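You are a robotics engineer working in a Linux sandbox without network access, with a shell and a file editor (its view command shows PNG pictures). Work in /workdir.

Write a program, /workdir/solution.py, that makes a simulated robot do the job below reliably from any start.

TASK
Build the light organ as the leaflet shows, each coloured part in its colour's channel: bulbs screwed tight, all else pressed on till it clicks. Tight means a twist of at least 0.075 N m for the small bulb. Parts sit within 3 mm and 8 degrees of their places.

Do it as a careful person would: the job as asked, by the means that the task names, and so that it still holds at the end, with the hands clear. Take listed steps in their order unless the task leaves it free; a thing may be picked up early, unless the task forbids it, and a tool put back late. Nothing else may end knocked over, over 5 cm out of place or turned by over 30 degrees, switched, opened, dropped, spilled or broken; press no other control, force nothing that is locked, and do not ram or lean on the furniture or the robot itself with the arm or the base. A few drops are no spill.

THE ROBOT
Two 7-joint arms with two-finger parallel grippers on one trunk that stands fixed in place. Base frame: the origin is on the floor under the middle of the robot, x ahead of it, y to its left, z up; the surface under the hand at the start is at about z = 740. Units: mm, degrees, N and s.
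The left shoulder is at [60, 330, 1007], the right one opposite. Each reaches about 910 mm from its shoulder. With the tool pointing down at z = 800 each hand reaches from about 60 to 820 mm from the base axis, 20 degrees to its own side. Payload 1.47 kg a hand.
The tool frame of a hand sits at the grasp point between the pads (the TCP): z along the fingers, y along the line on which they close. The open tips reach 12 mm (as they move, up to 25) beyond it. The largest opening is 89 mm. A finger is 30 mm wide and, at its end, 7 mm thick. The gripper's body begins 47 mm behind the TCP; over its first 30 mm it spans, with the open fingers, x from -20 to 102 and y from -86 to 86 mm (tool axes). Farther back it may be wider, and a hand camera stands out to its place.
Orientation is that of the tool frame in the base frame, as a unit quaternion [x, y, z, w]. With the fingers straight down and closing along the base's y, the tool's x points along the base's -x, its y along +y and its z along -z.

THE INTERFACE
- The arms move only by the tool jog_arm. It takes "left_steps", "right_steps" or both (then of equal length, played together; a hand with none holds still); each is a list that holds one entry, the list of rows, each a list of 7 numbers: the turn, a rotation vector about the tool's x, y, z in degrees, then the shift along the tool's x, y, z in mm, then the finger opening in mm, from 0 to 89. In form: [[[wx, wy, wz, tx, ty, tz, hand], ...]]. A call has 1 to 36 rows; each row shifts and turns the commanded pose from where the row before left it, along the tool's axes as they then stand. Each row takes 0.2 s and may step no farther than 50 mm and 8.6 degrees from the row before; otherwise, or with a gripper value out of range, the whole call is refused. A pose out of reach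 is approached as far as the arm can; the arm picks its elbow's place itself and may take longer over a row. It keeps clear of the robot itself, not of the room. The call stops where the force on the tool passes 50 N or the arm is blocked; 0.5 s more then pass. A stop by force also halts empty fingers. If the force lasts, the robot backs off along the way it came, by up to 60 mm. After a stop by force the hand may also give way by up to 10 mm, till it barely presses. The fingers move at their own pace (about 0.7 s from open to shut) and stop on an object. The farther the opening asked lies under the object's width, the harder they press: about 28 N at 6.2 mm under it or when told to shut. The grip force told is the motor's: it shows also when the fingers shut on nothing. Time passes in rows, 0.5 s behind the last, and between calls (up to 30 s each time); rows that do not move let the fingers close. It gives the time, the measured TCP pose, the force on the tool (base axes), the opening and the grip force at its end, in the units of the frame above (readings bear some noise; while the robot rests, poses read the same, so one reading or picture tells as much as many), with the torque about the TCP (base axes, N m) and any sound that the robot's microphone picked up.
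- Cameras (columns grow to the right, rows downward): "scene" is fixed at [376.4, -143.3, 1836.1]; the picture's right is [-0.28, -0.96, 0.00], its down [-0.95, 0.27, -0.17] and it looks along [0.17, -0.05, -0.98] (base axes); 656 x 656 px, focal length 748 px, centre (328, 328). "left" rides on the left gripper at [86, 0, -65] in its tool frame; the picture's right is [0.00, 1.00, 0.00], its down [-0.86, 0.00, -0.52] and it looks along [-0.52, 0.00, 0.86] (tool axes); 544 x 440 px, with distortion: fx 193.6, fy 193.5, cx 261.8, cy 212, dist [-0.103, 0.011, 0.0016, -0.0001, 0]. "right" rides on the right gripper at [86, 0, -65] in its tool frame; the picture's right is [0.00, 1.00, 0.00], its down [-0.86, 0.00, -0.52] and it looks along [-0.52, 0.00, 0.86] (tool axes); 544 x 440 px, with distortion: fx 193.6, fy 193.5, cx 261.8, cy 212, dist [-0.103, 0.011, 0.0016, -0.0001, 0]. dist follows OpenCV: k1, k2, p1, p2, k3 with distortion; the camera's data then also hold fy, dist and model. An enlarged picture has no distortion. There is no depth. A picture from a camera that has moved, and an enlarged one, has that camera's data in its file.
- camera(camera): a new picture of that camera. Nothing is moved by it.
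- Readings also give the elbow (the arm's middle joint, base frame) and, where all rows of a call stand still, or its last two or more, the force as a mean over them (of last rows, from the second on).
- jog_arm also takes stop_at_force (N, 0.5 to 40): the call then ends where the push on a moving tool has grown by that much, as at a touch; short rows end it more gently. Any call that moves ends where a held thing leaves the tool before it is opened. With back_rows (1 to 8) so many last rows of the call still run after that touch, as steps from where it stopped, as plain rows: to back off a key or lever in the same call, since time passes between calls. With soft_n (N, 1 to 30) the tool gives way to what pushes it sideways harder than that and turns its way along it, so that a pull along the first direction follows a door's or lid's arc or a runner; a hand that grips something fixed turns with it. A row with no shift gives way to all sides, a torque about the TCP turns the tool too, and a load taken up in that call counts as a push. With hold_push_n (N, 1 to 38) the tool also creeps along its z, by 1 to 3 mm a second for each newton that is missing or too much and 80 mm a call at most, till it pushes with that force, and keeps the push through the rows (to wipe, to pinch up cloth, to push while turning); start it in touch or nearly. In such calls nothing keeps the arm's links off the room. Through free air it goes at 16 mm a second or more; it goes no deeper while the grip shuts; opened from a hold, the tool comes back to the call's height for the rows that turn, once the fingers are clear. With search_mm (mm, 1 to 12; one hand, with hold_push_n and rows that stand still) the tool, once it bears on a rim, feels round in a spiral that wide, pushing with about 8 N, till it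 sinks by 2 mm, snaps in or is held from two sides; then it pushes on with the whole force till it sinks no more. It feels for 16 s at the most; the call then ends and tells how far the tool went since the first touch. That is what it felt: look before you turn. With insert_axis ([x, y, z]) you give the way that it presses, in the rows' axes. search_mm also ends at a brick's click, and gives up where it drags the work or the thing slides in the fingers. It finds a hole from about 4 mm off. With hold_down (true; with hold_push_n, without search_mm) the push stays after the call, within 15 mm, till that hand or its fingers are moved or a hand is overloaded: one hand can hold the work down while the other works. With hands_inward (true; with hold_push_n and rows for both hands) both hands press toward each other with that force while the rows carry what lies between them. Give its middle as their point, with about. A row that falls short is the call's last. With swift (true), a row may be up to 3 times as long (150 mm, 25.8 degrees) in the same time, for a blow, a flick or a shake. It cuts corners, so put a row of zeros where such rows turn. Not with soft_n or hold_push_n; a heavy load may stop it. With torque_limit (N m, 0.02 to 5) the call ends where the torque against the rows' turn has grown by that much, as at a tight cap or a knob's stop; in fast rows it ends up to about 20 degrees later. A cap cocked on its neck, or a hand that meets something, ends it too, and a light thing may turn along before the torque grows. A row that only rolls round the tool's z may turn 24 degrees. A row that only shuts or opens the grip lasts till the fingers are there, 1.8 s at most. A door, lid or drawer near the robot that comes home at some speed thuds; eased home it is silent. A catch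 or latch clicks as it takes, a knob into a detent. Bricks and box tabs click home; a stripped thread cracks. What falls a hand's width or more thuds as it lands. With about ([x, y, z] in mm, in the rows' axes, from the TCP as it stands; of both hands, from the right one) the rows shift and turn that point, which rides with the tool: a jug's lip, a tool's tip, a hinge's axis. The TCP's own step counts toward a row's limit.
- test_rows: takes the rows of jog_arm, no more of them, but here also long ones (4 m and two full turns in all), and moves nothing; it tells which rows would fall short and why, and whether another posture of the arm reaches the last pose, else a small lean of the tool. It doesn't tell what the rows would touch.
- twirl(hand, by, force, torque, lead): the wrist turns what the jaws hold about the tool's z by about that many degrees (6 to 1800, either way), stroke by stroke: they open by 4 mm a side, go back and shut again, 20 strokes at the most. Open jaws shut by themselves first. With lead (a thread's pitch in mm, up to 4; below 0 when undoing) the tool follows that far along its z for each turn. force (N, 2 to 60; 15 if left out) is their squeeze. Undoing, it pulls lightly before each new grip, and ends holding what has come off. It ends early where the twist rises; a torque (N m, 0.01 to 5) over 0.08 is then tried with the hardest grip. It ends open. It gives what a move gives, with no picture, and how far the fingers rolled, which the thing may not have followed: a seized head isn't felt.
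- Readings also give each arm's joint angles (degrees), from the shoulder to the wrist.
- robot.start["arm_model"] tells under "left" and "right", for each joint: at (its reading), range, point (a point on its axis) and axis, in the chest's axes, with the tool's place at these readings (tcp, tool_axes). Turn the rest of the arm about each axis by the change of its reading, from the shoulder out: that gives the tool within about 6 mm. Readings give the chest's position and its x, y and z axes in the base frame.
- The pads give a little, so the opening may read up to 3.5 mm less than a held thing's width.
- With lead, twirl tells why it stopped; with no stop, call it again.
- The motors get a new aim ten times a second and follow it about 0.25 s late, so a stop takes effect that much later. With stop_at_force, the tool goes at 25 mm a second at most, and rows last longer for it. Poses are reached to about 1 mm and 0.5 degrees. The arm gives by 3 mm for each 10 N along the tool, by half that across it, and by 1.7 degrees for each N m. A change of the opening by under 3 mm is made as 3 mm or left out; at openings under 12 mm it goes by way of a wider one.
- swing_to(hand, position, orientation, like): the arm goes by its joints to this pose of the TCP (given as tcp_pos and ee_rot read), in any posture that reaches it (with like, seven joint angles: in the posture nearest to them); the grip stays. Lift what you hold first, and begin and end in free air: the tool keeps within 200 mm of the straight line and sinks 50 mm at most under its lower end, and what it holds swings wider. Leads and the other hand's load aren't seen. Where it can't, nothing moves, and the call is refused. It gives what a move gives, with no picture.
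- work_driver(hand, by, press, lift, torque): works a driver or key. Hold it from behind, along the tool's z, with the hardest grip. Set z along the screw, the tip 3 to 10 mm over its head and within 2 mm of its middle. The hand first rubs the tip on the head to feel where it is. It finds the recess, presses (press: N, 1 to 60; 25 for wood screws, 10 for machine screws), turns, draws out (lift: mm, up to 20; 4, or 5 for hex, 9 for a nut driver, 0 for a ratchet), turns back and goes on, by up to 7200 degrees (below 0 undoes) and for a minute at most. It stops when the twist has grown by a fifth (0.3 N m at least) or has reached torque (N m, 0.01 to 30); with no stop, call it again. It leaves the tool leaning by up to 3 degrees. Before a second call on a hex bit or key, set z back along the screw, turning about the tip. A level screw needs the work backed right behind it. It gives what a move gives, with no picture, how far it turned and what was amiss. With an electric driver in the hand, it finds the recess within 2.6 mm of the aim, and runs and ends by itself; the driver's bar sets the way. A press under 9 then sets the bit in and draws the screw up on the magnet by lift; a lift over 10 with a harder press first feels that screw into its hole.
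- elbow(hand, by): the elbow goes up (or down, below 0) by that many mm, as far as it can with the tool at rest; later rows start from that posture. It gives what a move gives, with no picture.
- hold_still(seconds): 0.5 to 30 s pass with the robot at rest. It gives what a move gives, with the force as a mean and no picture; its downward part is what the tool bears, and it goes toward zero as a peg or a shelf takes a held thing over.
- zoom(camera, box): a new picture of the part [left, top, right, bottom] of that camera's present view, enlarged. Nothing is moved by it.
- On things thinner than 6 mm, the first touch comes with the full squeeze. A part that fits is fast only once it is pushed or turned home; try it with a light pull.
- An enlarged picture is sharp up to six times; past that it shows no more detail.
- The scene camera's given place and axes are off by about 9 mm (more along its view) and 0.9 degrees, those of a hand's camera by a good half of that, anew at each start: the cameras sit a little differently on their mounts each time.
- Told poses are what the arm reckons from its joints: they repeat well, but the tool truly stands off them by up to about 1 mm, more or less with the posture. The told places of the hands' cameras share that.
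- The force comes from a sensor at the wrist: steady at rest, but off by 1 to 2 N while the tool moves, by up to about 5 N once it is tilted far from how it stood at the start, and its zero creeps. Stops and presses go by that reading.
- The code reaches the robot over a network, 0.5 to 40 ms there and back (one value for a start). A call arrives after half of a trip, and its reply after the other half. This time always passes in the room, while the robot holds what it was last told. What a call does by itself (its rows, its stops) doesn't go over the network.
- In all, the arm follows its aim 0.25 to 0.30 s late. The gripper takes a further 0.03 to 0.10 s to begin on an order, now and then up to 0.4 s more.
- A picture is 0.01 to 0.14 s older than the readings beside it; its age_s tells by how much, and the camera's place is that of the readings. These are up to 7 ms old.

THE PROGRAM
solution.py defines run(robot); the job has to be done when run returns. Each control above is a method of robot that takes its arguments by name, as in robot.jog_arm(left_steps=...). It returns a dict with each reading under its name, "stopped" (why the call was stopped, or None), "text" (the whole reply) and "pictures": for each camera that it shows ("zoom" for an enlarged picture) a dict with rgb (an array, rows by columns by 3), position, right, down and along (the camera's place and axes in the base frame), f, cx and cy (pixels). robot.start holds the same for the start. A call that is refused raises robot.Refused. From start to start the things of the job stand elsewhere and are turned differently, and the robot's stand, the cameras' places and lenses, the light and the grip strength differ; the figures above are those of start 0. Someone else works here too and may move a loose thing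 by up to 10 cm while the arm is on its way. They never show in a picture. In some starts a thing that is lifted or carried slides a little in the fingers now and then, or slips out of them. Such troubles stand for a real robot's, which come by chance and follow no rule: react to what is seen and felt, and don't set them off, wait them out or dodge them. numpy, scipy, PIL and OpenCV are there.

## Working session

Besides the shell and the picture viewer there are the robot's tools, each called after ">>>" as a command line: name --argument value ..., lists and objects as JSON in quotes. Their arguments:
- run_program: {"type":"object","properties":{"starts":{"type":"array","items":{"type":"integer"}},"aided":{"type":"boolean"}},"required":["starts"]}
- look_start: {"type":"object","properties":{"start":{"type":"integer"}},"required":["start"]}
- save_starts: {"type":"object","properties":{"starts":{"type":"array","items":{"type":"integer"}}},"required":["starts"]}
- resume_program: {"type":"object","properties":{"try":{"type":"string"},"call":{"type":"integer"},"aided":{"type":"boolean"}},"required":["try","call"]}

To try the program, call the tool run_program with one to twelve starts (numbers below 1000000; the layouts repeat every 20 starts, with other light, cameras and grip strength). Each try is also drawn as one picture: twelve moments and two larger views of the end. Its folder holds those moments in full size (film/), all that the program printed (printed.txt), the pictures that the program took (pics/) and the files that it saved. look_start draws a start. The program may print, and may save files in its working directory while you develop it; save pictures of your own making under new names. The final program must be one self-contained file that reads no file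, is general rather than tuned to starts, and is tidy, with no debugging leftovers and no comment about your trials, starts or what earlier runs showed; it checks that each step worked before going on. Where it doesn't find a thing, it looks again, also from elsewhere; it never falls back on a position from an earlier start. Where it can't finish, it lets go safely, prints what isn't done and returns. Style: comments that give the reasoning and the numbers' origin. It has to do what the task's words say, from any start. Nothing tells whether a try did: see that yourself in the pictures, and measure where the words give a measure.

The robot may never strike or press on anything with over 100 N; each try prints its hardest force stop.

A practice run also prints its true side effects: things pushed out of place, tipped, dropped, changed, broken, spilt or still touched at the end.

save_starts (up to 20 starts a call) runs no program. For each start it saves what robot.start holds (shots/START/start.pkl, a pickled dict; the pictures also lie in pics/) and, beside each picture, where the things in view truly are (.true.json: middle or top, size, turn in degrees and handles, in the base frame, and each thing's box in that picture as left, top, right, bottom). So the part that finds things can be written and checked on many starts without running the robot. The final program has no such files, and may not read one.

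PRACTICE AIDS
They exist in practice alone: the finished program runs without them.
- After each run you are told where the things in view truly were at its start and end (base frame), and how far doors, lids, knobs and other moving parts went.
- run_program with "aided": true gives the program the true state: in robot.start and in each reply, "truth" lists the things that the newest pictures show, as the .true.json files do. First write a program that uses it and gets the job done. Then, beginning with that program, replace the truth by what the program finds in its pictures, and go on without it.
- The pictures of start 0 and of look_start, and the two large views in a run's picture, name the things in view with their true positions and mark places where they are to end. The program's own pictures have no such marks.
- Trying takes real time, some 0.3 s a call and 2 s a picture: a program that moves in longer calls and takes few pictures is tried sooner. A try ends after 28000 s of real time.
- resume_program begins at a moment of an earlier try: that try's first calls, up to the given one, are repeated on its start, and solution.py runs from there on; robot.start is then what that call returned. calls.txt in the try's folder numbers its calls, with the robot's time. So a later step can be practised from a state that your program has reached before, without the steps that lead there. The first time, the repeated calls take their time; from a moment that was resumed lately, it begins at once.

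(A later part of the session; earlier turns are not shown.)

>>> run_program --starts '[6,7,10,12,11,14,15,16,17,18,19,2]'

```text
start 6: the program ran to its end; ended at 1873 s after 1103 calls; force stops 0; side effects: none; picture: runs/016_start6/film.png
truly, at the start (base frame, mm): light organ base middle [576.0, -251.0, 761.0], turned 0.0 degrees; red filter card middle [608.0, -527.0, 745.0], turned 157.0 degrees; cartridge fuse middle [527.0, -135.0, 745.0], turned 0.0 degrees; lamp relay middle [443.0, 79.0, 748.0], turned 166.0 degrees; red fader cap middle [787.0, -511.0, 747.0], turned 44.0 degrees; small bulb middle [358.0, -198.0, 753.0], turned 85.0 degrees; red lamp dome middle [504.0, -565.0, 765.0], turned 94.0 degrees; yellow filter card middle [767.0, -377.0, 745.0], turned 19.0 degrees; cartridge fuse middle [505.0, 93.0, 745.0], turned 96.0 degrees; lamp relay middle [420.0, -58.0, 748.0], turned -168.0 degrees; yellow fader cap middle [406.0, -484.0, 747.0], turned 136.0 degrees; small bulb middle [584.0, 3.0, 753.0], turned 84.0 degrees; yellow lamp dome middle [707.0, -539.0, 765.0], turned -135.0 degrees; blue filter card middle [332.0, -375.0, 745.0], turned -69.0 degrees; cartridge fuse middle [439.0, 28.0, 745.0], turned -36.0 degrees; lamp relay middle [703.0, 21.0, 748.0], turned -103.0 degrees
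truly, at the end (base frame, mm): light organ base middle [576.0, -251.0, 761.0], turned 0.0 degrees; red filter card middle [504.0, -245.0, 786.0], turned 0.0 degrees; cartridge fuse middle [504.0, -274.0, 773.0], turned 0.0 degrees; lamp relay middle [632.0, -307.0, 772.0], turned 0.0 degrees; red fader cap middle [523.0, -304.0, 780.0], turned 0.0 degrees; small bulb middle [648.0, -203.0, 792.0], turned 9.0 degrees; red lamp dome middle [504.0, -202.0, 796.0], turned -175.0 degrees; yellow filter card middle [576.0, -246.0, 786.0], turned 0.0 degrees; cartridge fuse middle [647.0, -275.0, 773.0], turned 180.0 degrees; lamp relay middle [488.0, -306.0, 772.0], turned 0.0 degrees; yellow fader cap middle [595.0, -304.0, 781.0], turned 180.0 degrees; small bulb middle [504.0, -202.0, 792.0], turned 10.0 degrees; yellow lamp dome middle [576.0, -203.0, 796.0], turned -173.0 degrees; blue filter card middle [648.0, -246.0, 786.0], turned 0.0 degrees; cartridge fuse middle [575.0, -275.0, 773.0], turned 0.0 degrees; lamp relay middle [560.0, -307.0, 772.0], turned 0.0 degrees

start 7: the program ran to its end; ended at 1864 s after 1081 calls; force stops 0; side effects: none; picture: runs/016_start7/film.png
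truly, at the start (base frame, mm): light organ base middle [628.0, -214.0, 761.0], turned -174.0 degrees; red filter card middle [356.0, -439.0, 745.0], turned -67.0 degrees; cartridge fuse middle [400.0, -109.0, 745.0], turned 104.0 degrees; lamp relay middle [391.0, -37.0, 748.0], turned 73.0 degrees; red fader cap middle [662.0, -452.0, 747.0], turned -77.0 degrees; small bulb middle [772.0, -58.0, 753.0], turned -48.0 degrees; red lamp dome middle [666.0, -387.0, 773.0], turned -87.0 degrees; yellow filter card middle [463.0, -212.0, 745.0], turned 72.0 degrees; cartridge fuse middle [524.0, 31.0, 745.0], turned 46.0 degrees; lamp relay middle [591.0, -16.0, 748.0], turned 19.0 degrees; yellow fader cap middle [455.0, -432.0, 747.0], turned -81.0 degrees; small bulb middle [750.0, 6.0, 753.0], turned -38.0 degrees; yellow lamp dome middle [740.0, -511.0, 765.0], turned 107.0 degrees; blue filter card middle [417.0, -293.0, 745.0], turned -38.0 degrees; cartridge fuse middle [775.0, 84.0, 745.0], turned -162.0 degrees; lamp relay middle [460.0, -133.0, 748.0], turned -149.0 degrees
truly, at the end (base frame, mm): light organ base middle [627.0, -215.0, 761.0], turned -173.0 degrees; red filter card middle [699.0, -212.0, 786.0], turned 7.0 degrees; cartridge fuse middle [624.0, -191.0, 773.0], turned -173.0 degrees; lamp relay middle [708.0, -149.0, 772.0], turned 6.0 degrees; red fader cap middle [673.0, -155.0, 780.0], turned 6.0 degrees; small bulb middle [704.0, -254.0, 792.0], turned -18.0 degrees; red lamp dome middle [704.0, -254.0, 796.0], turned -24.0 degrees; yellow filter card middle [627.0, -220.0, 786.0], turned 7.0 degrees; cartridge fuse middle [695.0, -183.0, 773.0], turned -173.0 degrees; lamp relay middle [565.0, -165.0, 772.0], turned 7.0 degrees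; yellow fader cap middle [602.0, -163.0, 780.0], turned 6.0 degrees; small bulb middle [632.0, -262.0, 792.0], turned 5.0 degrees; yellow lamp dome middle [632.0, -262.0, 796.0], turned -176.0 degrees; blue filter card middle [556.0, -228.0, 786.0], turned 7.0 degrees; cartridge fuse middle [552.0, -199.0, 773.0], turned -173.0 degrees; lamp relay middle [636.0, -157.0, 772.0], turned 7.0 degrees

start 10: the program ran to its end; ended at 1908 s after 1113 calls; force stops 0; side effects: none; picture: runs/016_start10/film.png
truly, at the start (base frame, mm): light organ base middle [578.0, -240.0, 761.0], turned -90.0 degrees; red filter card middle [597.0, -543.0, 745.0], turned -92.0 degrees; cartridge fuse middle [336.0, -97.0, 745.0], turned -49.0 degrees; lamp relay middle [377.0, 45.0, 748.0], turned -137.0 degrees; red fader cap middle [630.0, -542.0, 747.0], turned 167.0 degrees; small bulb middle [771.0, 30.0, 753.0], turned 85.0 degrees; red lamp dome middle [726.0, -607.0, 765.0], turned -28.0 degrees; yellow filter card middle [435.0, -591.0, 745.0], turned 142.0 degrees; cartridge fuse middle [452.0, -146.0, 745.0], turned 107.0 degrees; lamp relay middle [450.0, -241.0, 748.0], turned 57.0 degrees; yellow fader cap middle [387.0, -361.0, 747.0], turned -140.0 degrees; small bulb middle [723.0, -54.0, 753.0], turned 109.0 degrees; yellow lamp dome middle [679.0, -429.0, 765.0], turned 99.0 degrees; blue filter card middle [371.0, -180.0, 745.0], turned 153.0 degrees; cartridge fuse middle [769.0, -366.0, 745.0], turned -148.0 degrees; lamp relay middle [586.0, -11.0, 748.0], turned -81.0 degrees
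truly, at the end (base frame, mm): light organ base middle [577.0, -239.0, 761.0], turned -90.0 degrees; red filter card middle [582.0, -167.0, 786.0], turned 91.0 degrees; cartridge fuse middle [553.0, -168.0, 773.0], turned -90.0 degrees; lamp relay middle [521.0, -224.0, 772.0], turned 90.0 degrees; red fader cap middle [523.0, -187.0, 780.0], turned -89.0 degrees; small bulb middle [626.0, -311.0, 792.0], turned -82.0 degrees; red lamp dome middle [625.0, -167.0, 796.0], turned 82.0 degrees; yellow filter card middle [582.0, -239.0, 787.0], turned 91.0 degrees; cartridge fuse middle [553.0, -240.0, 773.0], turned 90.0 degrees; lamp relay middle [521.0, -152.0, 772.0], turned 91.0 degrees; yellow fader cap middle [523.0, -259.0, 780.0], turned -89.0 degrees; small bulb middle [625.0, -239.0, 792.0], turned -68.0 degrees; yellow lamp dome middle [625.0, -239.0, 796.0], turned 85.0 degrees; blue filter card middle [583.0, -311.0, 786.0], turned 91.0 degrees; cartridge fuse middle [554.0, -312.0, 773.0], turned 90.0 degrees; lamp relay middle [522.0, -296.0, 772.0], turned 90.0 degrees

start 12: the program ran to its end; ended at 71 s after 55 calls; force stops 0; side effects: lo fuse2 is still touched; picture: runs/016_start12/film.png
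truly, at the start (base frame, mm): light organ base middle [506.0, -290.0, 761.0], turned 177.0 degrees; red filter card middle [711.0, -540.0, 745.0], turned 80.0 degrees; cartridge fuse middle [476.0, -75.0, 745.0], turned -60.0 degrees; lamp relay middle [382.0, 17.0, 748.0], turned -99.0 degrees; red fader cap middle [683.0, -383.0, 747.0], turned 4.0 degrees; small bulb middle [311.0, -146.0, 753.0], turned 160.0 degrees; red lamp dome middle [392.0, -456.0, 765.0], turned 5.0 degrees; yellow filter card middle [416.0, -119.0, 745.0], turned -44.0 degrees; cartridge fuse middle [339.0, -51.0, 745.0], turned -173.0 degrees; lamp relay middle [684.0, -195.0, 748.0], turned 139.0 degrees; yellow fader cap middle [740.0, -458.0, 747.0], turned 172.0 degrees; small bulb middle [763.0, -185.0, 753.0], turned 170.0 degrees; yellow lamp dome middle [707.0, -284.0, 765.0], turned 114.0 degrees; blue filter card middle [752.0, -400.0, 745.0], turned -73.0 degrees; cartridge fuse middle [554.0, 62.0, 751.0], turned -83.0 degrees; lamp relay middle [521.0, -32.0, 748.0], turned -118.0 degrees
truly, at the end (base frame, mm): light organ base middle [506.0, -290.0, 761.0], turned 177.0 degrees; red filter card middle [711.0, -540.0, 745.0], turned 80.0 degrees; cartridge fuse middle [476.0, -75.0, 745.0], turned -60.0 degrees; lamp relay middle [382.0, 17.0, 748.0], turned -99.0 degrees; red fader cap middle [683.0, -383.0, 747.0], turned 4.0 degrees; small bulb middle [311.0, -146.0, 753.0], turned 160.0 degrees; red lamp dome middle [392.0, -456.0, 765.0], turned 5.0 degrees; yellow filter card middle [416.0, -119.0, 745.0], turned -44.0 degrees; cartridge fuse middle [339.0, -51.0, 745.0], turned -173.0 degrees; lamp relay middle [684.0, -195.0, 748.0], turned 139.0 degrees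; yellow fader cap middle [740.0, -458.0, 747.0], turned 172.0 degrees; small bulb middle [763.0, -185.0, 753.0], turned 170.0 degrees; yellow lamp dome middle [707.0, -284.0, 765.0], turned 114.0 degrees; blue filter card middle [752.0, -400.0, 745.0], turned -73.0 degrees; cartridge fuse middle [554.0, 62.0, 821.0], turned -82.0 degrees; lamp relay middle [521.0, -32.0, 748.0], turned -118.0 degrees

start 11: the program ran to its end; ended at 1823 s after 1081 calls; force stops 0; side effects: none; picture: runs/016_start11/film.png
truly, at the start (base frame, mm): light organ base middle [602.0, -233.0, 761.0], turned -90.0 degrees; red filter card middle [332.0, -375.0, 745.0], turned -150.0 degrees; cartridge fuse middle [738.0, -28.0, 745.0], turned -6.0 degrees; lamp relay middle [360.0, 84.0, 748.0], turned -97.0 degrees; red fader cap middle [733.0, -311.0, 747.0], turned -43.0 degrees; small bulb middle [715.0, 38.0, 753.0], turned 80.0 degrees; red lamp dome middle [430.0, -289.0, 765.0], turned -154.0 degrees; yellow filter card middle [661.0, -425.0, 745.0], turned -91.0 degrees; cartridge fuse middle [445.0, 27.0, 745.0], turned -67.0 degrees; lamp relay middle [532.0, 3.0, 748.0], turned 10.0 degrees; yellow fader cap middle [470.0, -385.0, 747.0], turned -79.0 degrees; small bulb middle [765.0, -122.0, 753.0], turned -74.0 degrees; yellow lamp dome middle [738.0, -451.0, 765.0], turned 125.0 degrees; blue filter card middle [526.0, -591.0, 745.0], turned -69.0 degrees; cartridge fuse middle [440.0, -78.0, 745.0], turned -132.0 degrees; lamp relay middle [777.0, -216.0, 748.0], turned -29.0 degrees
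truly, at the end (base frame, mm): light organ base middle [601.0, -232.0, 761.0], turned -89.0 degrees; red filter card middle [605.0, -160.0, 786.0], turned 91.0 degrees; cartridge fuse middle [577.0, -233.0, 773.0], turned -89.0 degrees; lamp relay middle [545.0, -217.0, 772.0], turned 91.0 degrees; red fader cap middle [547.0, -180.0, 780.0], turned 91.0 degrees; small bulb middle [649.0, -232.0, 791.0], turned -92.0 degrees; red lamp dome middle [648.0, -160.0, 796.0], turned 96.0 degrees; yellow filter card middle [606.0, -232.0, 786.0], turned 91.0 degrees; cartridge fuse middle [576.0, -160.0, 773.0], turned -89.0 degrees; lamp relay middle [544.0, -145.0, 772.0], turned 92.0 degrees; yellow fader cap middle [547.0, -252.0, 780.0], turned 91.0 degrees; small bulb middle [648.0, -160.0, 791.0], turned -87.0 degrees; yellow lamp dome middle [649.0, -232.0, 796.0], turned 100.0 degrees; blue filter card middle [606.0, -304.0, 786.0], turned 91.0 degrees; cartridge fuse middle [578.0, -304.0, 773.0], turned -89.0 degrees; lamp relay middle [546.0, -289.0, 772.0], turned 91.0 degrees

start 14: the program ran to its end; ended at 2134 s after 1229 calls; force stops 0; side effects: none; picture: runs/016_start14/film.png
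truly, at the start (base frame, mm): light organ base middle [578.0, -340.0, 761.0], turned -90.0 degrees; red filter card middle [455.0, -461.0, 745.0], turned 175.0 degrees; cartridge fuse middle [404.0, -273.0, 745.0], turned 142.0 degrees; lamp relay middle [493.0, -104.0, 748.0], turned 127.0 degrees; red fader cap middle [445.0, -407.0, 747.0], turned -30.0 degrees; small bulb middle [337.0, -191.0, 753.0], turned 138.0 degrees; red lamp dome middle [706.0, -618.0, 765.0], turned 118.0 degrees; yellow filter card middle [331.0, -487.0, 745.0], turned 24.0 degrees; cartridge fuse middle [726.0, -136.0, 745.0], turned -130.0 degrees; lamp relay middle [399.0, -125.0, 748.0], turned 13.0 degrees; yellow fader cap middle [740.0, -474.0, 747.0], turned 135.0 degrees; small bulb middle [798.0, -10.0, 753.0], turned -162.0 degrees; yellow lamp dome middle [731.0, -219.0, 765.0], turned -100.0 degrees; blue filter card middle [619.0, -666.0, 745.0], turned 95.0 degrees; cartridge fuse middle [513.0, -38.0, 745.0], turned -90.0 degrees; lamp relay middle [418.0, -218.0, 748.0], turned 51.0 degrees
truly, at the end (base frame, mm): light organ base middle [577.0, -341.0, 761.0], turned -91.0 degrees; red filter card middle [583.0, -269.0, 786.0], turned 89.0 degrees; cartridge fuse middle [554.0, -269.0, 773.0], turned 89.0 degrees; lamp relay middle [521.0, -324.0, 772.0], turned 90.0 degrees; red fader cap middle [523.0, -287.0, 780.0], turned 89.0 degrees; small bulb middle [624.0, -413.0, 792.0], turned -69.0 degrees; red lamp dome middle [626.0, -269.0, 796.0], turned 78.0 degrees; yellow filter card middle [581.0, -341.0, 786.0], turned 89.0 degrees; cartridge fuse middle [552.0, -413.0, 773.0], turned -91.0 degrees; lamp relay middle [522.0, -252.0, 772.0], turned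 89.0 degrees; yellow fader cap middle [523.0, -359.0, 780.0], turned 89.0 degrees; small bulb middle [626.0, -269.0, 792.0], turned -71.0 degrees; yellow lamp dome middle [625.0, -341.0, 796.0], turned 92.0 degrees; blue filter card middle [581.0, -413.0, 786.0], turned -91.0 degrees; cartridge fuse middle [553.0, -341.0, 773.0], turned -91.0 degrees; lamp relay middle [520.0, -396.0, 772.0], turned -91.0 degrees

start 15: the program ran to its end; ended at 1825 s after 1085 calls; force stops 0; side effects: none; picture: runs/016_start15/film.png
truly, at the start (base frame, mm): light organ base middle [582.0, -245.0, 761.0], turned -90.0 degrees; red filter card middle [757.0, -205.0, 745.0], turned -149.0 degrees; cartridge fuse middle [529.0, 68.0, 745.0], turned -113.0 degrees; lamp relay middle [663.0, 90.0, 748.0], turned -136.0 degrees; red fader cap middle [619.0, -595.0, 747.0], turned -180.0 degrees; small bulb middle [598.0, 29.0, 753.0], turned 55.0 degrees; red lamp dome middle [713.0, -533.0, 765.0], turned -171.0 degrees; yellow filter card middle [357.0, -401.0, 745.0], turned -101.0 degrees; cartridge fuse middle [768.0, -112.0, 745.0], turned -92.0 degrees; lamp relay middle [749.0, -269.0, 748.0], turned -174.0 degrees; yellow fader cap middle [425.0, -464.0, 747.0], turned -97.0 degrees; small bulb middle [435.0, 23.0, 753.0], turned -9.0 degrees; yellow lamp dome middle [456.0, -291.0, 765.0], turned -89.0 degrees; blue filter card middle [728.0, -367.0, 745.0], turned 26.0 degrees; cartridge fuse middle [433.0, -347.0, 745.0], turned -168.0 degrees; lamp relay middle [360.0, -215.0, 748.0], turned 126.0 degrees
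truly, at the end (base frame, mm): light organ base middle [581.0, -245.0, 761.0], turned -90.0 degrees; red filter card middle [586.0, -173.0, 786.0], turned 90.0 degrees; cartridge fuse middle [557.0, -317.0, 773.0], turned -90.0 degrees; lamp relay middle [525.0, -229.0, 772.0], turned 90.0 degrees; red fader cap middle [528.0, -192.0, 780.0], turned -90.0 degrees; small bulb middle [629.0, -317.0, 792.0], turned -78.0 degrees; red lamp dome middle [630.0, -173.0, 796.0], turned 99.0 degrees; yellow filter card middle [586.0, -245.0, 787.0], turned 90.0 degrees; cartridge fuse middle [558.0, -172.0, 773.0], turned -90.0 degrees; lamp relay middle [525.0, -301.0, 772.0], turned 90.0 degrees; yellow fader cap middle [527.0, -264.0, 780.0], turned -90.0 degrees; small bulb middle [630.0, -173.0, 791.0], turned -84.0 degrees; yellow lamp dome middle [629.0, -245.0, 796.0], turned 98.0 degrees; blue filter card middle [586.0, -317.0, 786.0], turned 90.0 degrees; cartridge fuse middle [557.0, -245.0, 773.0], turned 90.0 degrees; lamp relay middle [526.0, -157.0, 772.0], turned 90.0 degrees

start 16: the program ran to its end; ended at 2109 s after 1281 calls; force stops 0; side effects: none; picture: runs/016_start16/film.png
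truly, at the start (base frame, mm): light organ base middle [578.0, -240.0, 761.0], turned -90.0 degrees; red filter card middle [735.0, -287.0, 745.0], turned 172.0 degrees; cartridge fuse middle [639.0, 109.0, 745.0], turned -80.0 degrees; lamp relay middle [775.0, 54.0, 748.0], turned 97.0 degrees; red fader cap middle [566.0, -478.0, 747.0], turned 128.0 degrees; small bulb middle [587.0, 32.0, 753.0], turned 93.0 degrees; red lamp dome middle [783.0, -561.0, 765.0], turned 19.0 degrees; yellow filter card middle [742.0, -216.0, 745.0], turned -81.0 degrees; cartridge fuse middle [369.0, -43.0, 745.0], turned 20.0 degrees; lamp relay middle [378.0, -155.0, 748.0], turned -17.0 degrees; yellow fader cap middle [457.0, -359.0, 747.0], turned 96.0 degrees; small bulb middle [464.0, 81.0, 753.0], turned -49.0 degrees; yellow lamp dome middle [507.0, -567.0, 765.0], turned -76.0 degrees; blue filter card middle [744.0, -109.0, 745.0], turned 111.0 degrees; cartridge fuse middle [733.0, -354.0, 745.0], turned 15.0 degrees; lamp relay middle [475.0, 20.0, 748.0], turned 52.0 degrees
truly, at the end (base frame, mm):

start 17: the program ran to its end; ended at 1861 s after 1110 calls; force stops 0; side effects: none; picture: runs/016_start17/film.png
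truly, at the start (base frame, mm): light organ base middle [550.0, -211.0, 761.0], turned -179.0 degrees; red filter card middle [396.0, -329.0, 745.0], turned 171.0 degrees; cartridge fuse middle [730.0, 53.0, 745.0], turned 175.0 degrees; lamp relay middle [777.0, -45.0, 748.0], turned -114.0 degrees; red fader cap middle [779.0, -394.0, 747.0], turned 29.0 degrees; small bulb middle [616.0, 72.0, 753.0], turned 81.0 degrees; red lamp dome middle [763.0, -242.0, 765.0], turned 85.0 degrees; yellow filter card middle [775.0, -334.0, 745.0], turned 128.0 degrees; cartridge fuse middle [370.0, -261.0, 745.0], turned 31.0 degrees; lamp relay middle [719.0, 5.0, 748.0], turned -149.0 degrees; yellow fader cap middle [370.0, -179.0, 747.0], turned -170.0 degrees; small bulb middle [765.0, -124.0, 753.0], turned -110.0 degrees; yellow lamp dome middle [683.0, -424.0, 765.0], turned 36.0 degrees; blue filter card middle [710.0, -322.0, 745.0], turned -82.0 degrees; cartridge fuse middle [710.0, -198.0, 745.0], turned 87.0 degrees; lamp relay middle [463.0, 17.0, 748.0], turned -71.0 degrees
truly, at the end (base frame, mm): light organ base middle [549.0, -210.0, 761.0], turned -179.0 degrees; red filter card middle [621.0, -214.0, 786.0], turned 2.0 degrees; cartridge fuse middle [549.0, -186.0, 773.0], turned -179.0 degrees; lamp relay middle [636.0, -152.0, 772.0], turned 1.0 degrees; red fader cap middle [601.0, -155.0, 780.0], turned 2.0 degrees; small bulb middle [478.0, -260.0, 792.0], turned 9.0 degrees; red lamp dome middle [622.0, -257.0, 796.0], turned 178.0 degrees; yellow filter card middle [549.0, -215.0, 786.0], turned 2.0 degrees; cartridge fuse middle [620.0, -185.0, 773.0], turned -179.0 degrees; lamp relay middle [492.0, -155.0, 772.0], turned 1.0 degrees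; yellow fader cap middle [529.0, -157.0, 780.0], turned -179.0 degrees; small bulb middle [622.0, -257.0, 792.0], turned -18.0 degrees; yellow lamp dome middle [550.0, -258.0, 796.0], turned 171.0 degrees; blue filter card middle [477.0, -217.0, 786.0], turned 1.0 degrees; cartridge fuse middle [477.0, -188.0, 773.0], turned -179.0 degrees; lamp relay middle [564.0, -154.0, 772.0], turned 1.0 degrees

start 18: the program ran to its end; ended at 1815 s after 1025 calls; force stops 0; side effects: none; picture: runs/016_start18/film.png
truly, at the start (base frame, mm): light organ base middle [373.0, -255.0, 761.0], turned 82.0 degrees; red filter card middle [681.0, -395.0, 745.0], turned 138.0 degrees; cartridge fuse middle [484.0, -38.0, 745.0], turned -115.0 degrees; lamp relay middle [733.0, 25.0, 748.0], turned -128.0 degrees; red fader cap middle [538.0, -295.0, 747.0], turned -78.0 degrees; small bulb middle [407.0, -33.0, 753.0], turned -33.0 degrees; red lamp dome middle [734.0, -274.0, 765.0], turned -14.0 degrees; yellow filter card middle [757.0, -643.0, 745.0], turned 44.0 degrees; cartridge fuse middle [601.0, -212.0, 745.0], turned -110.0 degrees; lamp relay middle [594.0, 27.0, 748.0], turned -138.0 degrees; yellow fader cap middle [691.0, -657.0, 747.0], turned 98.0 degrees; small bulb middle [549.0, -42.0, 753.0], turned -21.0 degrees; yellow lamp dome middle [714.0, -481.0, 765.0], turned -17.0 degrees; blue filter card middle [336.0, -441.0, 745.0], turned 20.0 degrees; cartridge fuse middle [653.0, -308.0, 745.0], turned 108.0 degrees; lamp relay middle [739.0, -164.0, 748.0], turned -71.0 degrees
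truly, at the end (base frame, mm): light organ base middle [370.0, -255.0, 761.0], turned 82.0 degrees; red filter card middle [355.0, -325.0, 786.0], turned 82.0 degrees; cartridge fuse middle [404.0, -187.0, 773.0], turned -98.0 degrees; lamp relay middle [433.0, -207.0, 772.0], turned 82.0 degrees; red fader cap middle [416.0, -315.0, 780.0], turned -98.0 degrees; small bulb middle [332.0, -177.0, 792.0], turned -88.0 degrees; red lamp dome middle [313.0, -319.0, 796.0], turned -83.0 degrees; yellow filter card middle [365.0, -254.0, 786.0], turned 82.0 degrees; cartridge fuse middle [384.0, -329.0, 773.0], turned -98.0 degrees; lamp relay middle [413.0, -350.0, 772.0], turned 82.0 degrees; yellow fader cap middle [426.0, -243.0, 780.0], turned 82.0 degrees; small bulb middle [322.0, -248.0, 792.0], turned -89.0 degrees; yellow lamp dome middle [322.0, -248.0, 796.0], turned 70.0 degrees; blue filter card middle [375.0, -183.0, 787.0], turned 82.0 degrees; cartridge fuse middle [394.0, -258.0, 773.0], turned 82.0 degrees; lamp relay middle [423.0, -278.0, 772.0], turned 82.0 degrees

start 19: the program ran to its end; ended at 1986 s after 1127 calls; force stops 0; side effects: none; picture: runs/016_start19/film.png
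truly, at the start (base frame, mm): light organ base middle [620.0, -259.0, 761.0], turned -168.0 degrees; red filter card middle [653.0, -605.0, 745.0], turned 144.0 degrees; cartridge fuse middle [459.0, -223.0, 745.0], turned 124.0 degrees; lamp relay middle [455.0, -93.0, 748.0], turned -159.0 degrees; red fader cap middle [463.0, -382.0, 747.0], turned 43.0 degrees; small bulb middle [738.0, -62.0, 753.0], turned -96.0 degrees; red lamp dome middle [507.0, -559.0, 765.0], turned -142.0 degrees; yellow filter card middle [334.0, -443.0, 745.0], turned 88.0 degrees; cartridge fuse middle [627.0, 83.0, 745.0], turned 84.0 degrees; lamp relay middle [385.0, -32.0, 748.0], turned 167.0 degrees; yellow fader cap middle [762.0, -500.0, 747.0], turned -19.0 degrees; small bulb middle [565.0, 48.0, 753.0], turned -120.0 degrees; yellow lamp dome middle [719.0, -418.0, 765.0], turned 109.0 degrees; blue filter card middle [781.0, -570.0, 745.0], turned -11.0 degrees; cartridge fuse middle [339.0, -145.0, 745.0], turned 33.0 degrees; lamp relay middle [787.0, -219.0, 748.0], turned 49.0 degrees
truly, at the end (base frame, mm): light organ base middle [617.0, -265.0, 761.0], turned -170.0 degrees; red filter card middle [689.0, -258.0, 786.0], turned 9.0 degrees; cartridge fuse middle [613.0, -241.0, 773.0], turned 10.0 degrees; lamp relay middle [552.0, -219.0, 772.0], turned 9.0 degrees; red fader cap middle [660.0, -203.0, 780.0], turned 10.0 degrees; small bulb middle [696.0, -300.0, 792.0], turned -153.0 degrees; red lamp dome middle [696.0, -300.0, 796.0], turned -3.0 degrees; yellow filter card middle [618.0, -270.0, 786.0], turned 9.0 degrees; cartridge fuse middle [683.0, -229.0, 773.0], turned 10.0 degrees; lamp relay middle [694.0, -195.0, 772.0], turned 10.0 degrees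; yellow fader cap middle [589.0, -215.0, 780.0], turned 9.0 degrees; small bulb middle [554.0, -324.0, 792.0], turned 178.0 degrees; yellow lamp dome middle [625.0, -312.0, 796.0], turned 155.0 degrees; blue filter card middle [546.0, -282.0, 786.0], turned 10.0 degrees; cartridge fuse middle [541.0, -253.0, 773.0], turned -170.0 degrees; lamp relay middle [623.0, -207.0, 772.0], turned 10.0 degrees

start 2: the program ran to its end; ended at 1916 s after 1063 calls; force stops 0; side effects: none; picture: runs/016_start2/film.png
truly, at the start (base frame, mm): light organ base middle [578.0, -240.0, 761.0], turned -90.0 degrees; red filter card middle [759.0, -412.0, 745.0], turned 55.0 degrees; cartridge fuse middle [432.0, -156.0, 745.0], turned 101.0 degrees; lamp relay middle [773.0, 77.0, 748.0], turned 90.0 degrees; red fader cap middle [700.0, -251.0, 747.0], turned 149.0 degrees; small bulb middle [354.0, 95.0, 753.0], turned -96.0 degrees; red lamp dome middle [492.0, -540.0, 765.0], turned -72.0 degrees; yellow filter card middle [721.0, -515.0, 745.0], turned -155.0 degrees; cartridge fuse middle [725.0, -323.0, 745.0], turned -107.0 degrees; lamp relay middle [769.0, -205.0, 748.0], turned -141.0 degrees; yellow fader cap middle [770.0, -323.0, 747.0], turned -40.0 degrees; small bulb middle [696.0, -201.0, 753.0], turned -158.0 degrees; yellow lamp dome middle [621.0, -544.0, 765.0], turned -70.0 degrees; blue filter card middle [352.0, -353.0, 745.0], turned 179.0 degrees; cartridge fuse middle [603.0, -107.0, 745.0], turned 8.0 degrees; lamp relay middle [387.0, -117.0, 748.0], turned 24.0 degrees
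truly, at the end (base frame, mm): light organ base middle [578.0, -241.0, 761.0], turned -90.0 degrees; red filter card middle [583.0, -169.0, 786.0], turned 89.0 degrees; cartridge fuse middle [553.0, -313.0, 773.0], turned 90.0 degrees; lamp relay middle [521.0, -297.0, 772.0], turned 89.0 degrees; red fader cap middle [524.0, -188.0, 781.0], turned -91.0 degrees; small bulb middle [626.0, -170.0, 792.0], turned -84.0 degrees; red lamp dome middle [626.0, -170.0, 796.0], turned 97.0 degrees; yellow filter card middle [583.0, -241.0, 786.0], turned 90.0 degrees; cartridge fuse middle [554.0, -241.0, 773.0], turned -90.0 degrees; lamp relay middle [522.0, -225.0, 772.0], turned 90.0 degrees; yellow fader cap middle [523.0, -259.0, 781.0], turned -90.0 degrees; small bulb middle [625.0, -314.0, 792.0], turned -93.0 degrees; yellow lamp dome middle [626.0, -242.0, 796.0], turned 89.0 degrees; blue filter card middle [581.0, -313.0, 786.0], turned 90.0 degrees; cartridge fuse middle [554.0, -170.0, 773.0], turned -90.0 degrees; lamp relay middle [522.0, -153.0, 772.0], turned 89.0 degrees
```

```bash
cd /workdir; grep -E -A1 "^The |While|Stopped|AGAIN|NOT HOME|Traceback|Error|^  \[|touched|pull|MISSING|spread|overview" runs/016_start*/log.txt | grep -E "The |While|Stopped|AGAIN|NOT HOME|Traceback|Error|  \[|touched|pull|MISSING|spread|overview" | cut -c10-200; echo; tail -50 runs/016_start12/log.txt | cut -c1-200
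```

```text
start10/log.txt:  spread 1 0.97 0.99 1.01 0.72 1.15 1.29 1.04 0.84 1.03 @34
start10/log.txt:  overview 1 @44
start10/log.txt:The relay of the red channel: it is not where it was
start10/log.txt:MISSING []
start11/log.txt:  spread 0.36 0.54 0.5 0.26 0.46 1.35 0.72 1.21 @30
start11/log.txt:  overview 1 @40
start11/log.txt:MISSING []
start12/log.txt:  spread 0.49 0.35 0.38 0.67 0.46 1.06 1.11 1 1.1 1.19 @34
start12/log.txt:  overview 0.85 @44
start12/log.txt:Traceback (most recent call last):
start12/log.txt:KeyError: <<run_path>.Kind object at 0x7ff9750d9400>
start14/log.txt:  spread 0.4 0.59 0.38 0.48 0.43 0.47 0.33 0.32 0.74 0.64 @34
start14/log.txt:  overview 1 @44
start14/log.txt:  [779 jog_arm t=1445.1] stopped in row 23 (left hand): the held thing left the tool; the commanded pose is now the measured one
start14/log.txt:  [779 heard] thud
start14/log.txt:The filter card of the yellow channel: the left arm fell short by 148 mm: stopped in row 23 (left hand): the held thing left the tool; the commanded pose is now the measured o
start14/log.txt:  [815 jog_arm t=1500.5] stopped in row 11 (right hand): the held thing left the tool; the commanded pose is now the measured one
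start14/log.txt:  [815 heard] thud
start14/log.txt:The filter card of the yellow channel: the left arm fell short by 1 mm: stopped in row 11 (right hand): the held thing left the tool; the commanded pose is now the measured on
start14/log.txt:  [943 jog_arm t=1687.0] stopped in row 9 (right hand): the held thing left the tool; the commanded pose is now the measured one
start14/log.txt:  [954 jog_arm t=1708.2] stopped in row 4 (left hand): the held thing left the tool; the commanded pose is now the measured one
start14/log.txt:The filter card of the blue channel: the left arm fell short by 0 mm: stopped in row 4 (left hand): the held thing left the tool; the commanded pose is now the measured one
start14/log.txt:MISSING []
start15/log.txt:  spread 0.36 0.35 0.52 0.32 0.41 0.47 0.24 0.48 0.56 @34
start15/log.txt:  overview 1 @44
start15/log.txt:  [653 jog_arm t=1169.1] stopped in row 7 (left hand): the held thing left the tool; the commanded pose is now the measured one
start15/log.txt:The filter card of the red channel: the left arm fell short by 224 mm: stopped in row 7 (left hand): the held thing left the tool; the commanded pose is now the measured one
start15/log.txt:MISSING []
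start16/log.txt:  spread 0.62 0.67 0.99 0.54 0.8 1.08 1.16 1.1 1.09 1.23 @34
start16/log.txt:  overview 1 @44
start16/log.txt:The fuse of the blue channel: the fingers closed to 0.0 mm instead of 38
start16/log.txt:  [454 jog_arm t=722.4] stopped in row 15 (right hand): the held thing left the tool; the commanded pose is now the measured one
start16/log.txt:The fader cap of the red channel: the right arm fell short by 2 mm: stopped in row 15 (right hand): the held thing left the tool; the commanded pose is now the measured one
start16/log.txt:  AGAIN @916
start16/log.txt:  [973 jog_arm t=1753.6] stopped in row 31 (left hand): the held thing left the tool; the commanded pose is now the measured one
start16/log.txt:  [973 heard] thud
start16/log.txt:The filter card of the blue channel: the left arm fell short by 24 mm: stopped in row 31 (left hand): the held thing left the tool; the commanded pose is now the measured one
start16/log.txt:The filter card of the blue channel: it is nowhere to be seen
start16/log.txt:The filter card of the blue channel: it is nowhere to be seen
start16/log.txt:The filter card of the blue channel: it is nowhere to be seen
start16/log.txt:The filter card of the blue channel: it is nowhere to be seen
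start16/log.txt:The filter card of the blue channel: it is nowhere to be seen
start16/log.txt:Stopped not every filter card could be fitted
start16/log.txt:Traceback (most recent call last):
start16/log.txt:MISSING [('filter card', 2), ('dome', 0), ('dome', 1), ('dome', 2)]
start17/log.txt:  spread 1.06 1.06 1.2 1.17 1.16 0.9 0.9 0.92 0.68 1.12 @34
start17/log.txt:  overview 1 @44
start17/log.txt:MISSING []
start18/log.txt:  spread 1.11 1.08 0.96 0.77 1.12 0.89 1.02 0.73 0.76 0.93 @34
start18/log.txt:  overview 0.87 @44
start18/log.txt:The dome of the red channel: the fingers closed to 0.0 mm instead of 50
start18/log.txt:MISSING []
start19/log.txt:  spread 1.04 0.89 0.7 0.44 0.7 0.92 0.93 1.14 0.89 0.83 @34
start19/log.txt:  overview 1 @44
start19/log.txt:  [500 jog_arm t=770.7] stopped in row 13 (right hand): the held thing left the tool; the commanded pose is now the measured one
start19/log.txt:  [500 heard] thud
start19/log.txt:The fader cap of the blue channel: the right arm fell short by 61 mm: stopped in row 13 (right hand): the held thing left the tool; the commanded pose is now the measured one
start19/log.txt:MISSING []
start2/log.txt:  spread 0.64 0.9 0.89 1.06 0.81 0.65 0.48 1.03 0.71 0.91 @34
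start2/log.txt:  overview 1 @44
start2/log.txt:MISSING []
start6/log.txt:  spread 0.55 0.49 0.37 0.4 0.38 1.7 0.91 1 @30
start6/log.txt:  overview 1 @40
start6/log.txt:MISSING []
start7/log.txt:  spread 1.02 1.4 1.37 1.16 1.35 0.77 0.55 0.61 0.58 0.64 @34
start7/log.txt:  overview 1 @44
start7/log.txt:MISSING []

  cal right -150 1 @14
  cal right -75 1 @16
  cal right 0 0.89 @18
  cal right 75 0.99 @20
  cal right 150 1 @22
  cal left -150 1 @25
  cal left -60 1 @27
  cal left 0 1 @29
  cal left 60 0.98 @31
  cal left 150 0.93 @33
  spread 0.49 0.35 0.38 0.67 0.46 1.06 1.11 1 1.1 1.19 @34
  overview 0.85 @44
  board [505.5 -290.5 762.0] 176.93 @44
fuse 0 t=43.5 @44
  candidates 555,65:0.64 339,-50:0.58 476,-75:0.53 @44
  aside 0.34 0.6 [0.4 -0.1 7.5] @49
  fetch right 0 skew 0 play 5 clash 0 @49
Traceback (most recent call last):
  File "solution.py", line 2050, in harness
    body(job)
    ~~~~^^^^^
  File "solution.py", line 2060, in body
    try: step()
         ~~~~^^
  File "solution.py", line 1967, in build
    self.fit(kind, channel)
    ~~~~~~~~^^^^^^^^^^^^^^^
  File "solution.py", line 1904, in fit
    self.take(part)
    ~~~~~~~~~^^^^^^
  File "solution.py", line 1629, in take
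    part = self.fetch(part)
  File "solution.py", line 1606, in fetch
    there = self.lay_down(arm, lambda there, heights: not there.top_known or self.final_grip(there, heights, 120))
  File "solution.py", line 1576, in lay_down
    and (suits is None or suits(there, heights)):
                          ~~~~~^^^^^^^^^^^^^^^^
  File "solution.py", line 1606, in <lambda>
    there = self.lay_down(arm, lambda there, heights: not there.top_known or self.final_grip(there, heights, 120))
                                                                             ~~~~~~~~~~~~~~~^^^^^^^^^^^^^^^^^^^^^
  File "solution.py", line 1515, in final_grip
    arm, grips = (self.right, top_grips(part)) if part.pose[2, 2] > 0.9 else (self.left, low_grips(part))
                                                                                         ~~~~~~~~~^^^^^^
  File "solution.py", line 1167, in low_grips
    top, (middle, tips) = part.pose[:3, 2], LOW_GRIPS[part.kind]
                                            ~~~~~~~~~^^^^^^^^^^^
KeyError: <<run_path>.Kind object at 0x7ff9750d9400>
END t=71.0 @55
```

```bash
cd /workdir && sed -n '/filter card 1/,/dome 0/p' runs/016_start14/log.txt | cut -c1-170; echo ======; sed -n '/filter card 2/,$p' runs/016_start16/log.txt | cut -c1-170 | head -60
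```

```text
filter card 1 t=1391.8 @754
  candidates 330,-488:0.91 @754
  fetch right 0 skew 0 play 5 clash 0 @756
  [779 jog_arm t=1445.1] stopped in row 23 (left hand): the held thing left the tool; the commanded pose is now the measured one
  [779 heard] thud
The filter card of the yellow channel: the left arm fell short by 148 mm: stopped in row 23 (left hand): the held thing left the tool; the commanded pose is now the measu
  SETBACK  @779
  survey 1 [0.2 0.6 -0.0] @799
filter card 1 t=1464.7 @799
  candidates 425,-37:0.68 @799
  load l by r 0.93 [0.9 -0.0 0.5] [0.1 0.5 0.0] @809
  [815 jog_arm t=1500.5] stopped in row 11 (right hand): the held thing left the tool; the commanded pose is now the measured one
  [815 heard] thud
The filter card of the yellow channel: the left arm fell short by 1 mm: stopped in row 11 (right hand): the held thing left the tool; the commanded pose is now the measur
  SETBACK  @815
  survey 1 [-0.0 0.0 -0.0] @835
filter card 1 t=1519.8 @835
  candidates 403,-32:0.56 @873
  load l by r 1 [0.8 0.0 0.5] [0.2 0.3 0.0] @884
  load r by l 0.87 [-1.3 0.1 0.0] [0.1 0.3 0.0] @891
  load r by r 0.81 [-0.3 -0.5 -0.4] [0.6 -0.7 -0.8] @892
  board 0.99 [0.4 -0.4 0.1] -0.04 @895
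  board 0.89 [0.2 -0.0 0.2] 0 @898
  load r by r 0.77 [-0.2 -0.6 -0.3] [0.6 -0.6 -0.9] @899
   over [-2.2 -0.2] 39.21 [0.0 0.0 0.0] @900
   light [-2.1 -0.3] 28.81 [-0.7 0.0 7.0] @906
   held False [-2.0 -0.0] 26.71 [1.5 2.2 2.1] @914
   press 3.48 -> -0.92 at 20.8 True @926
filter card 2 t=1661.9 @931
  candidates 618,-668:0.87 @931
  fetch right 0 skew 0 play 5 clash 0 @933
  [943 jog_arm t=1687.0] stopped in row 9 (right hand): the held thing left the tool; the commanded pose is now the measured one
  [954 jog_arm t=1708.2] stopped in row 4 (left hand): the held thing left the tool; the commanded pose is now the measured one
The filter card of the blue channel: the left arm fell short by 0 mm: stopped in row 4 (left hand): the held thing left the tool; the commanded pose is now the measured o
  SETBACK  @954
  survey 1 [0.4 0.6 -0.0] @973
filter card 2 t=1726.8 @973
  candidates 432,34:0.69 @973
  load l by r 1 [-0.3 -0.0 0.4] [0.1 0.5 0.0] @982
  load r by l 0.88 [-0.6 0.1 -0.3] [0.0 0.0 -0.0] @989
  load r by r 0.76 [-0.2 -0.6 -0.3] [0.3 -0.5 -1.0] @990
  board 1 [0.6 -0.5 0.1] -0.04 @993
  board 0.86 [-0.0 -0.0 0.1] -0.04 @996
  load r by r 0.78 [-0.2 -0.6 -0.1] [0.4 0.1 -1.0] @997
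   over [-2.8 -0.2] 39.3 [0.0 0.0 0.0] @1001
   light [-1.6 0.1] 29.2 [1.2 0.3 5.9] @1006
   held True [-1.7 0.0] 23 [-0.2 0.0 2.8] @1014
   press -1.02 -> -1.02 at 0 True @1019
dome 0 t=1809.6 @1021
======
filter card 2 t=1701.8 @949
  candidates 745,-108:0.81 @949
  fetch right 10 skew 0 play 5 clash 0 @951
  [973 jog_arm t=1753.6] stopped in row 31 (left hand): the held thing left the tool; the commanded pose is now the measured one
  [973 heard] thud
The filter card of the blue channel: the left arm fell short by 24 mm: stopped in row 31 (left hand): the held thing left the tool; the commanded pose is now the measured
  SETBACK  @973
  survey 1 [-0.6 -0.2 -0.0] @992
filter card 2 t=1773.5 @992
  candidates @1030
The filter card of the blue channel: it is nowhere to be seen
  SETBACK  @1030
  survey 1 [0.0 -0.0 0.0] @1048
filter card 2 t=1837.7 @1048
  candidates @1086
The filter card of the blue channel: it is nowhere to be seen
  SETBACK  @1086
  survey 1 [0.0 -0.0 -0.0] @1104
filter card 2 t=1904.9 @1104
  candidates @1142
The filter card of the blue channel: it is nowhere to be seen
  SETBACK  @1142
  survey 1 [0.0 0.0 -0.0] @1160
filter card 2 t=1973.4 @1160
  candidates @1198
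The filter card of the blue channel: it is nowhere to be seen
  SETBACK  @1198
  survey 1 [-0.0 -0.0 -0.0] @1216
filter card 2 t=2038.4 @1216
  candidates @1254
The filter card of the blue channel: it is nowhere to be seen
  SETBACK  @1254
  survey 1 [0.0 -0.0 -0.0] @1272
Stopped not every filter card could be fitted
Traceback (most recent call last):
  File "solution.py", line 2060, in body
    try: step()
         ~~~~^^
  File "solution.py", line 1973, in build
    raise Setback(f"not every {kind.name} could be fitted")
<run_path>.Setback: not every filter card could be fitted
MISSING [('filter card', 2), ('dome', 0), ('dome', 1), ('dome', 2)]
END t=2106.6 @1281
```

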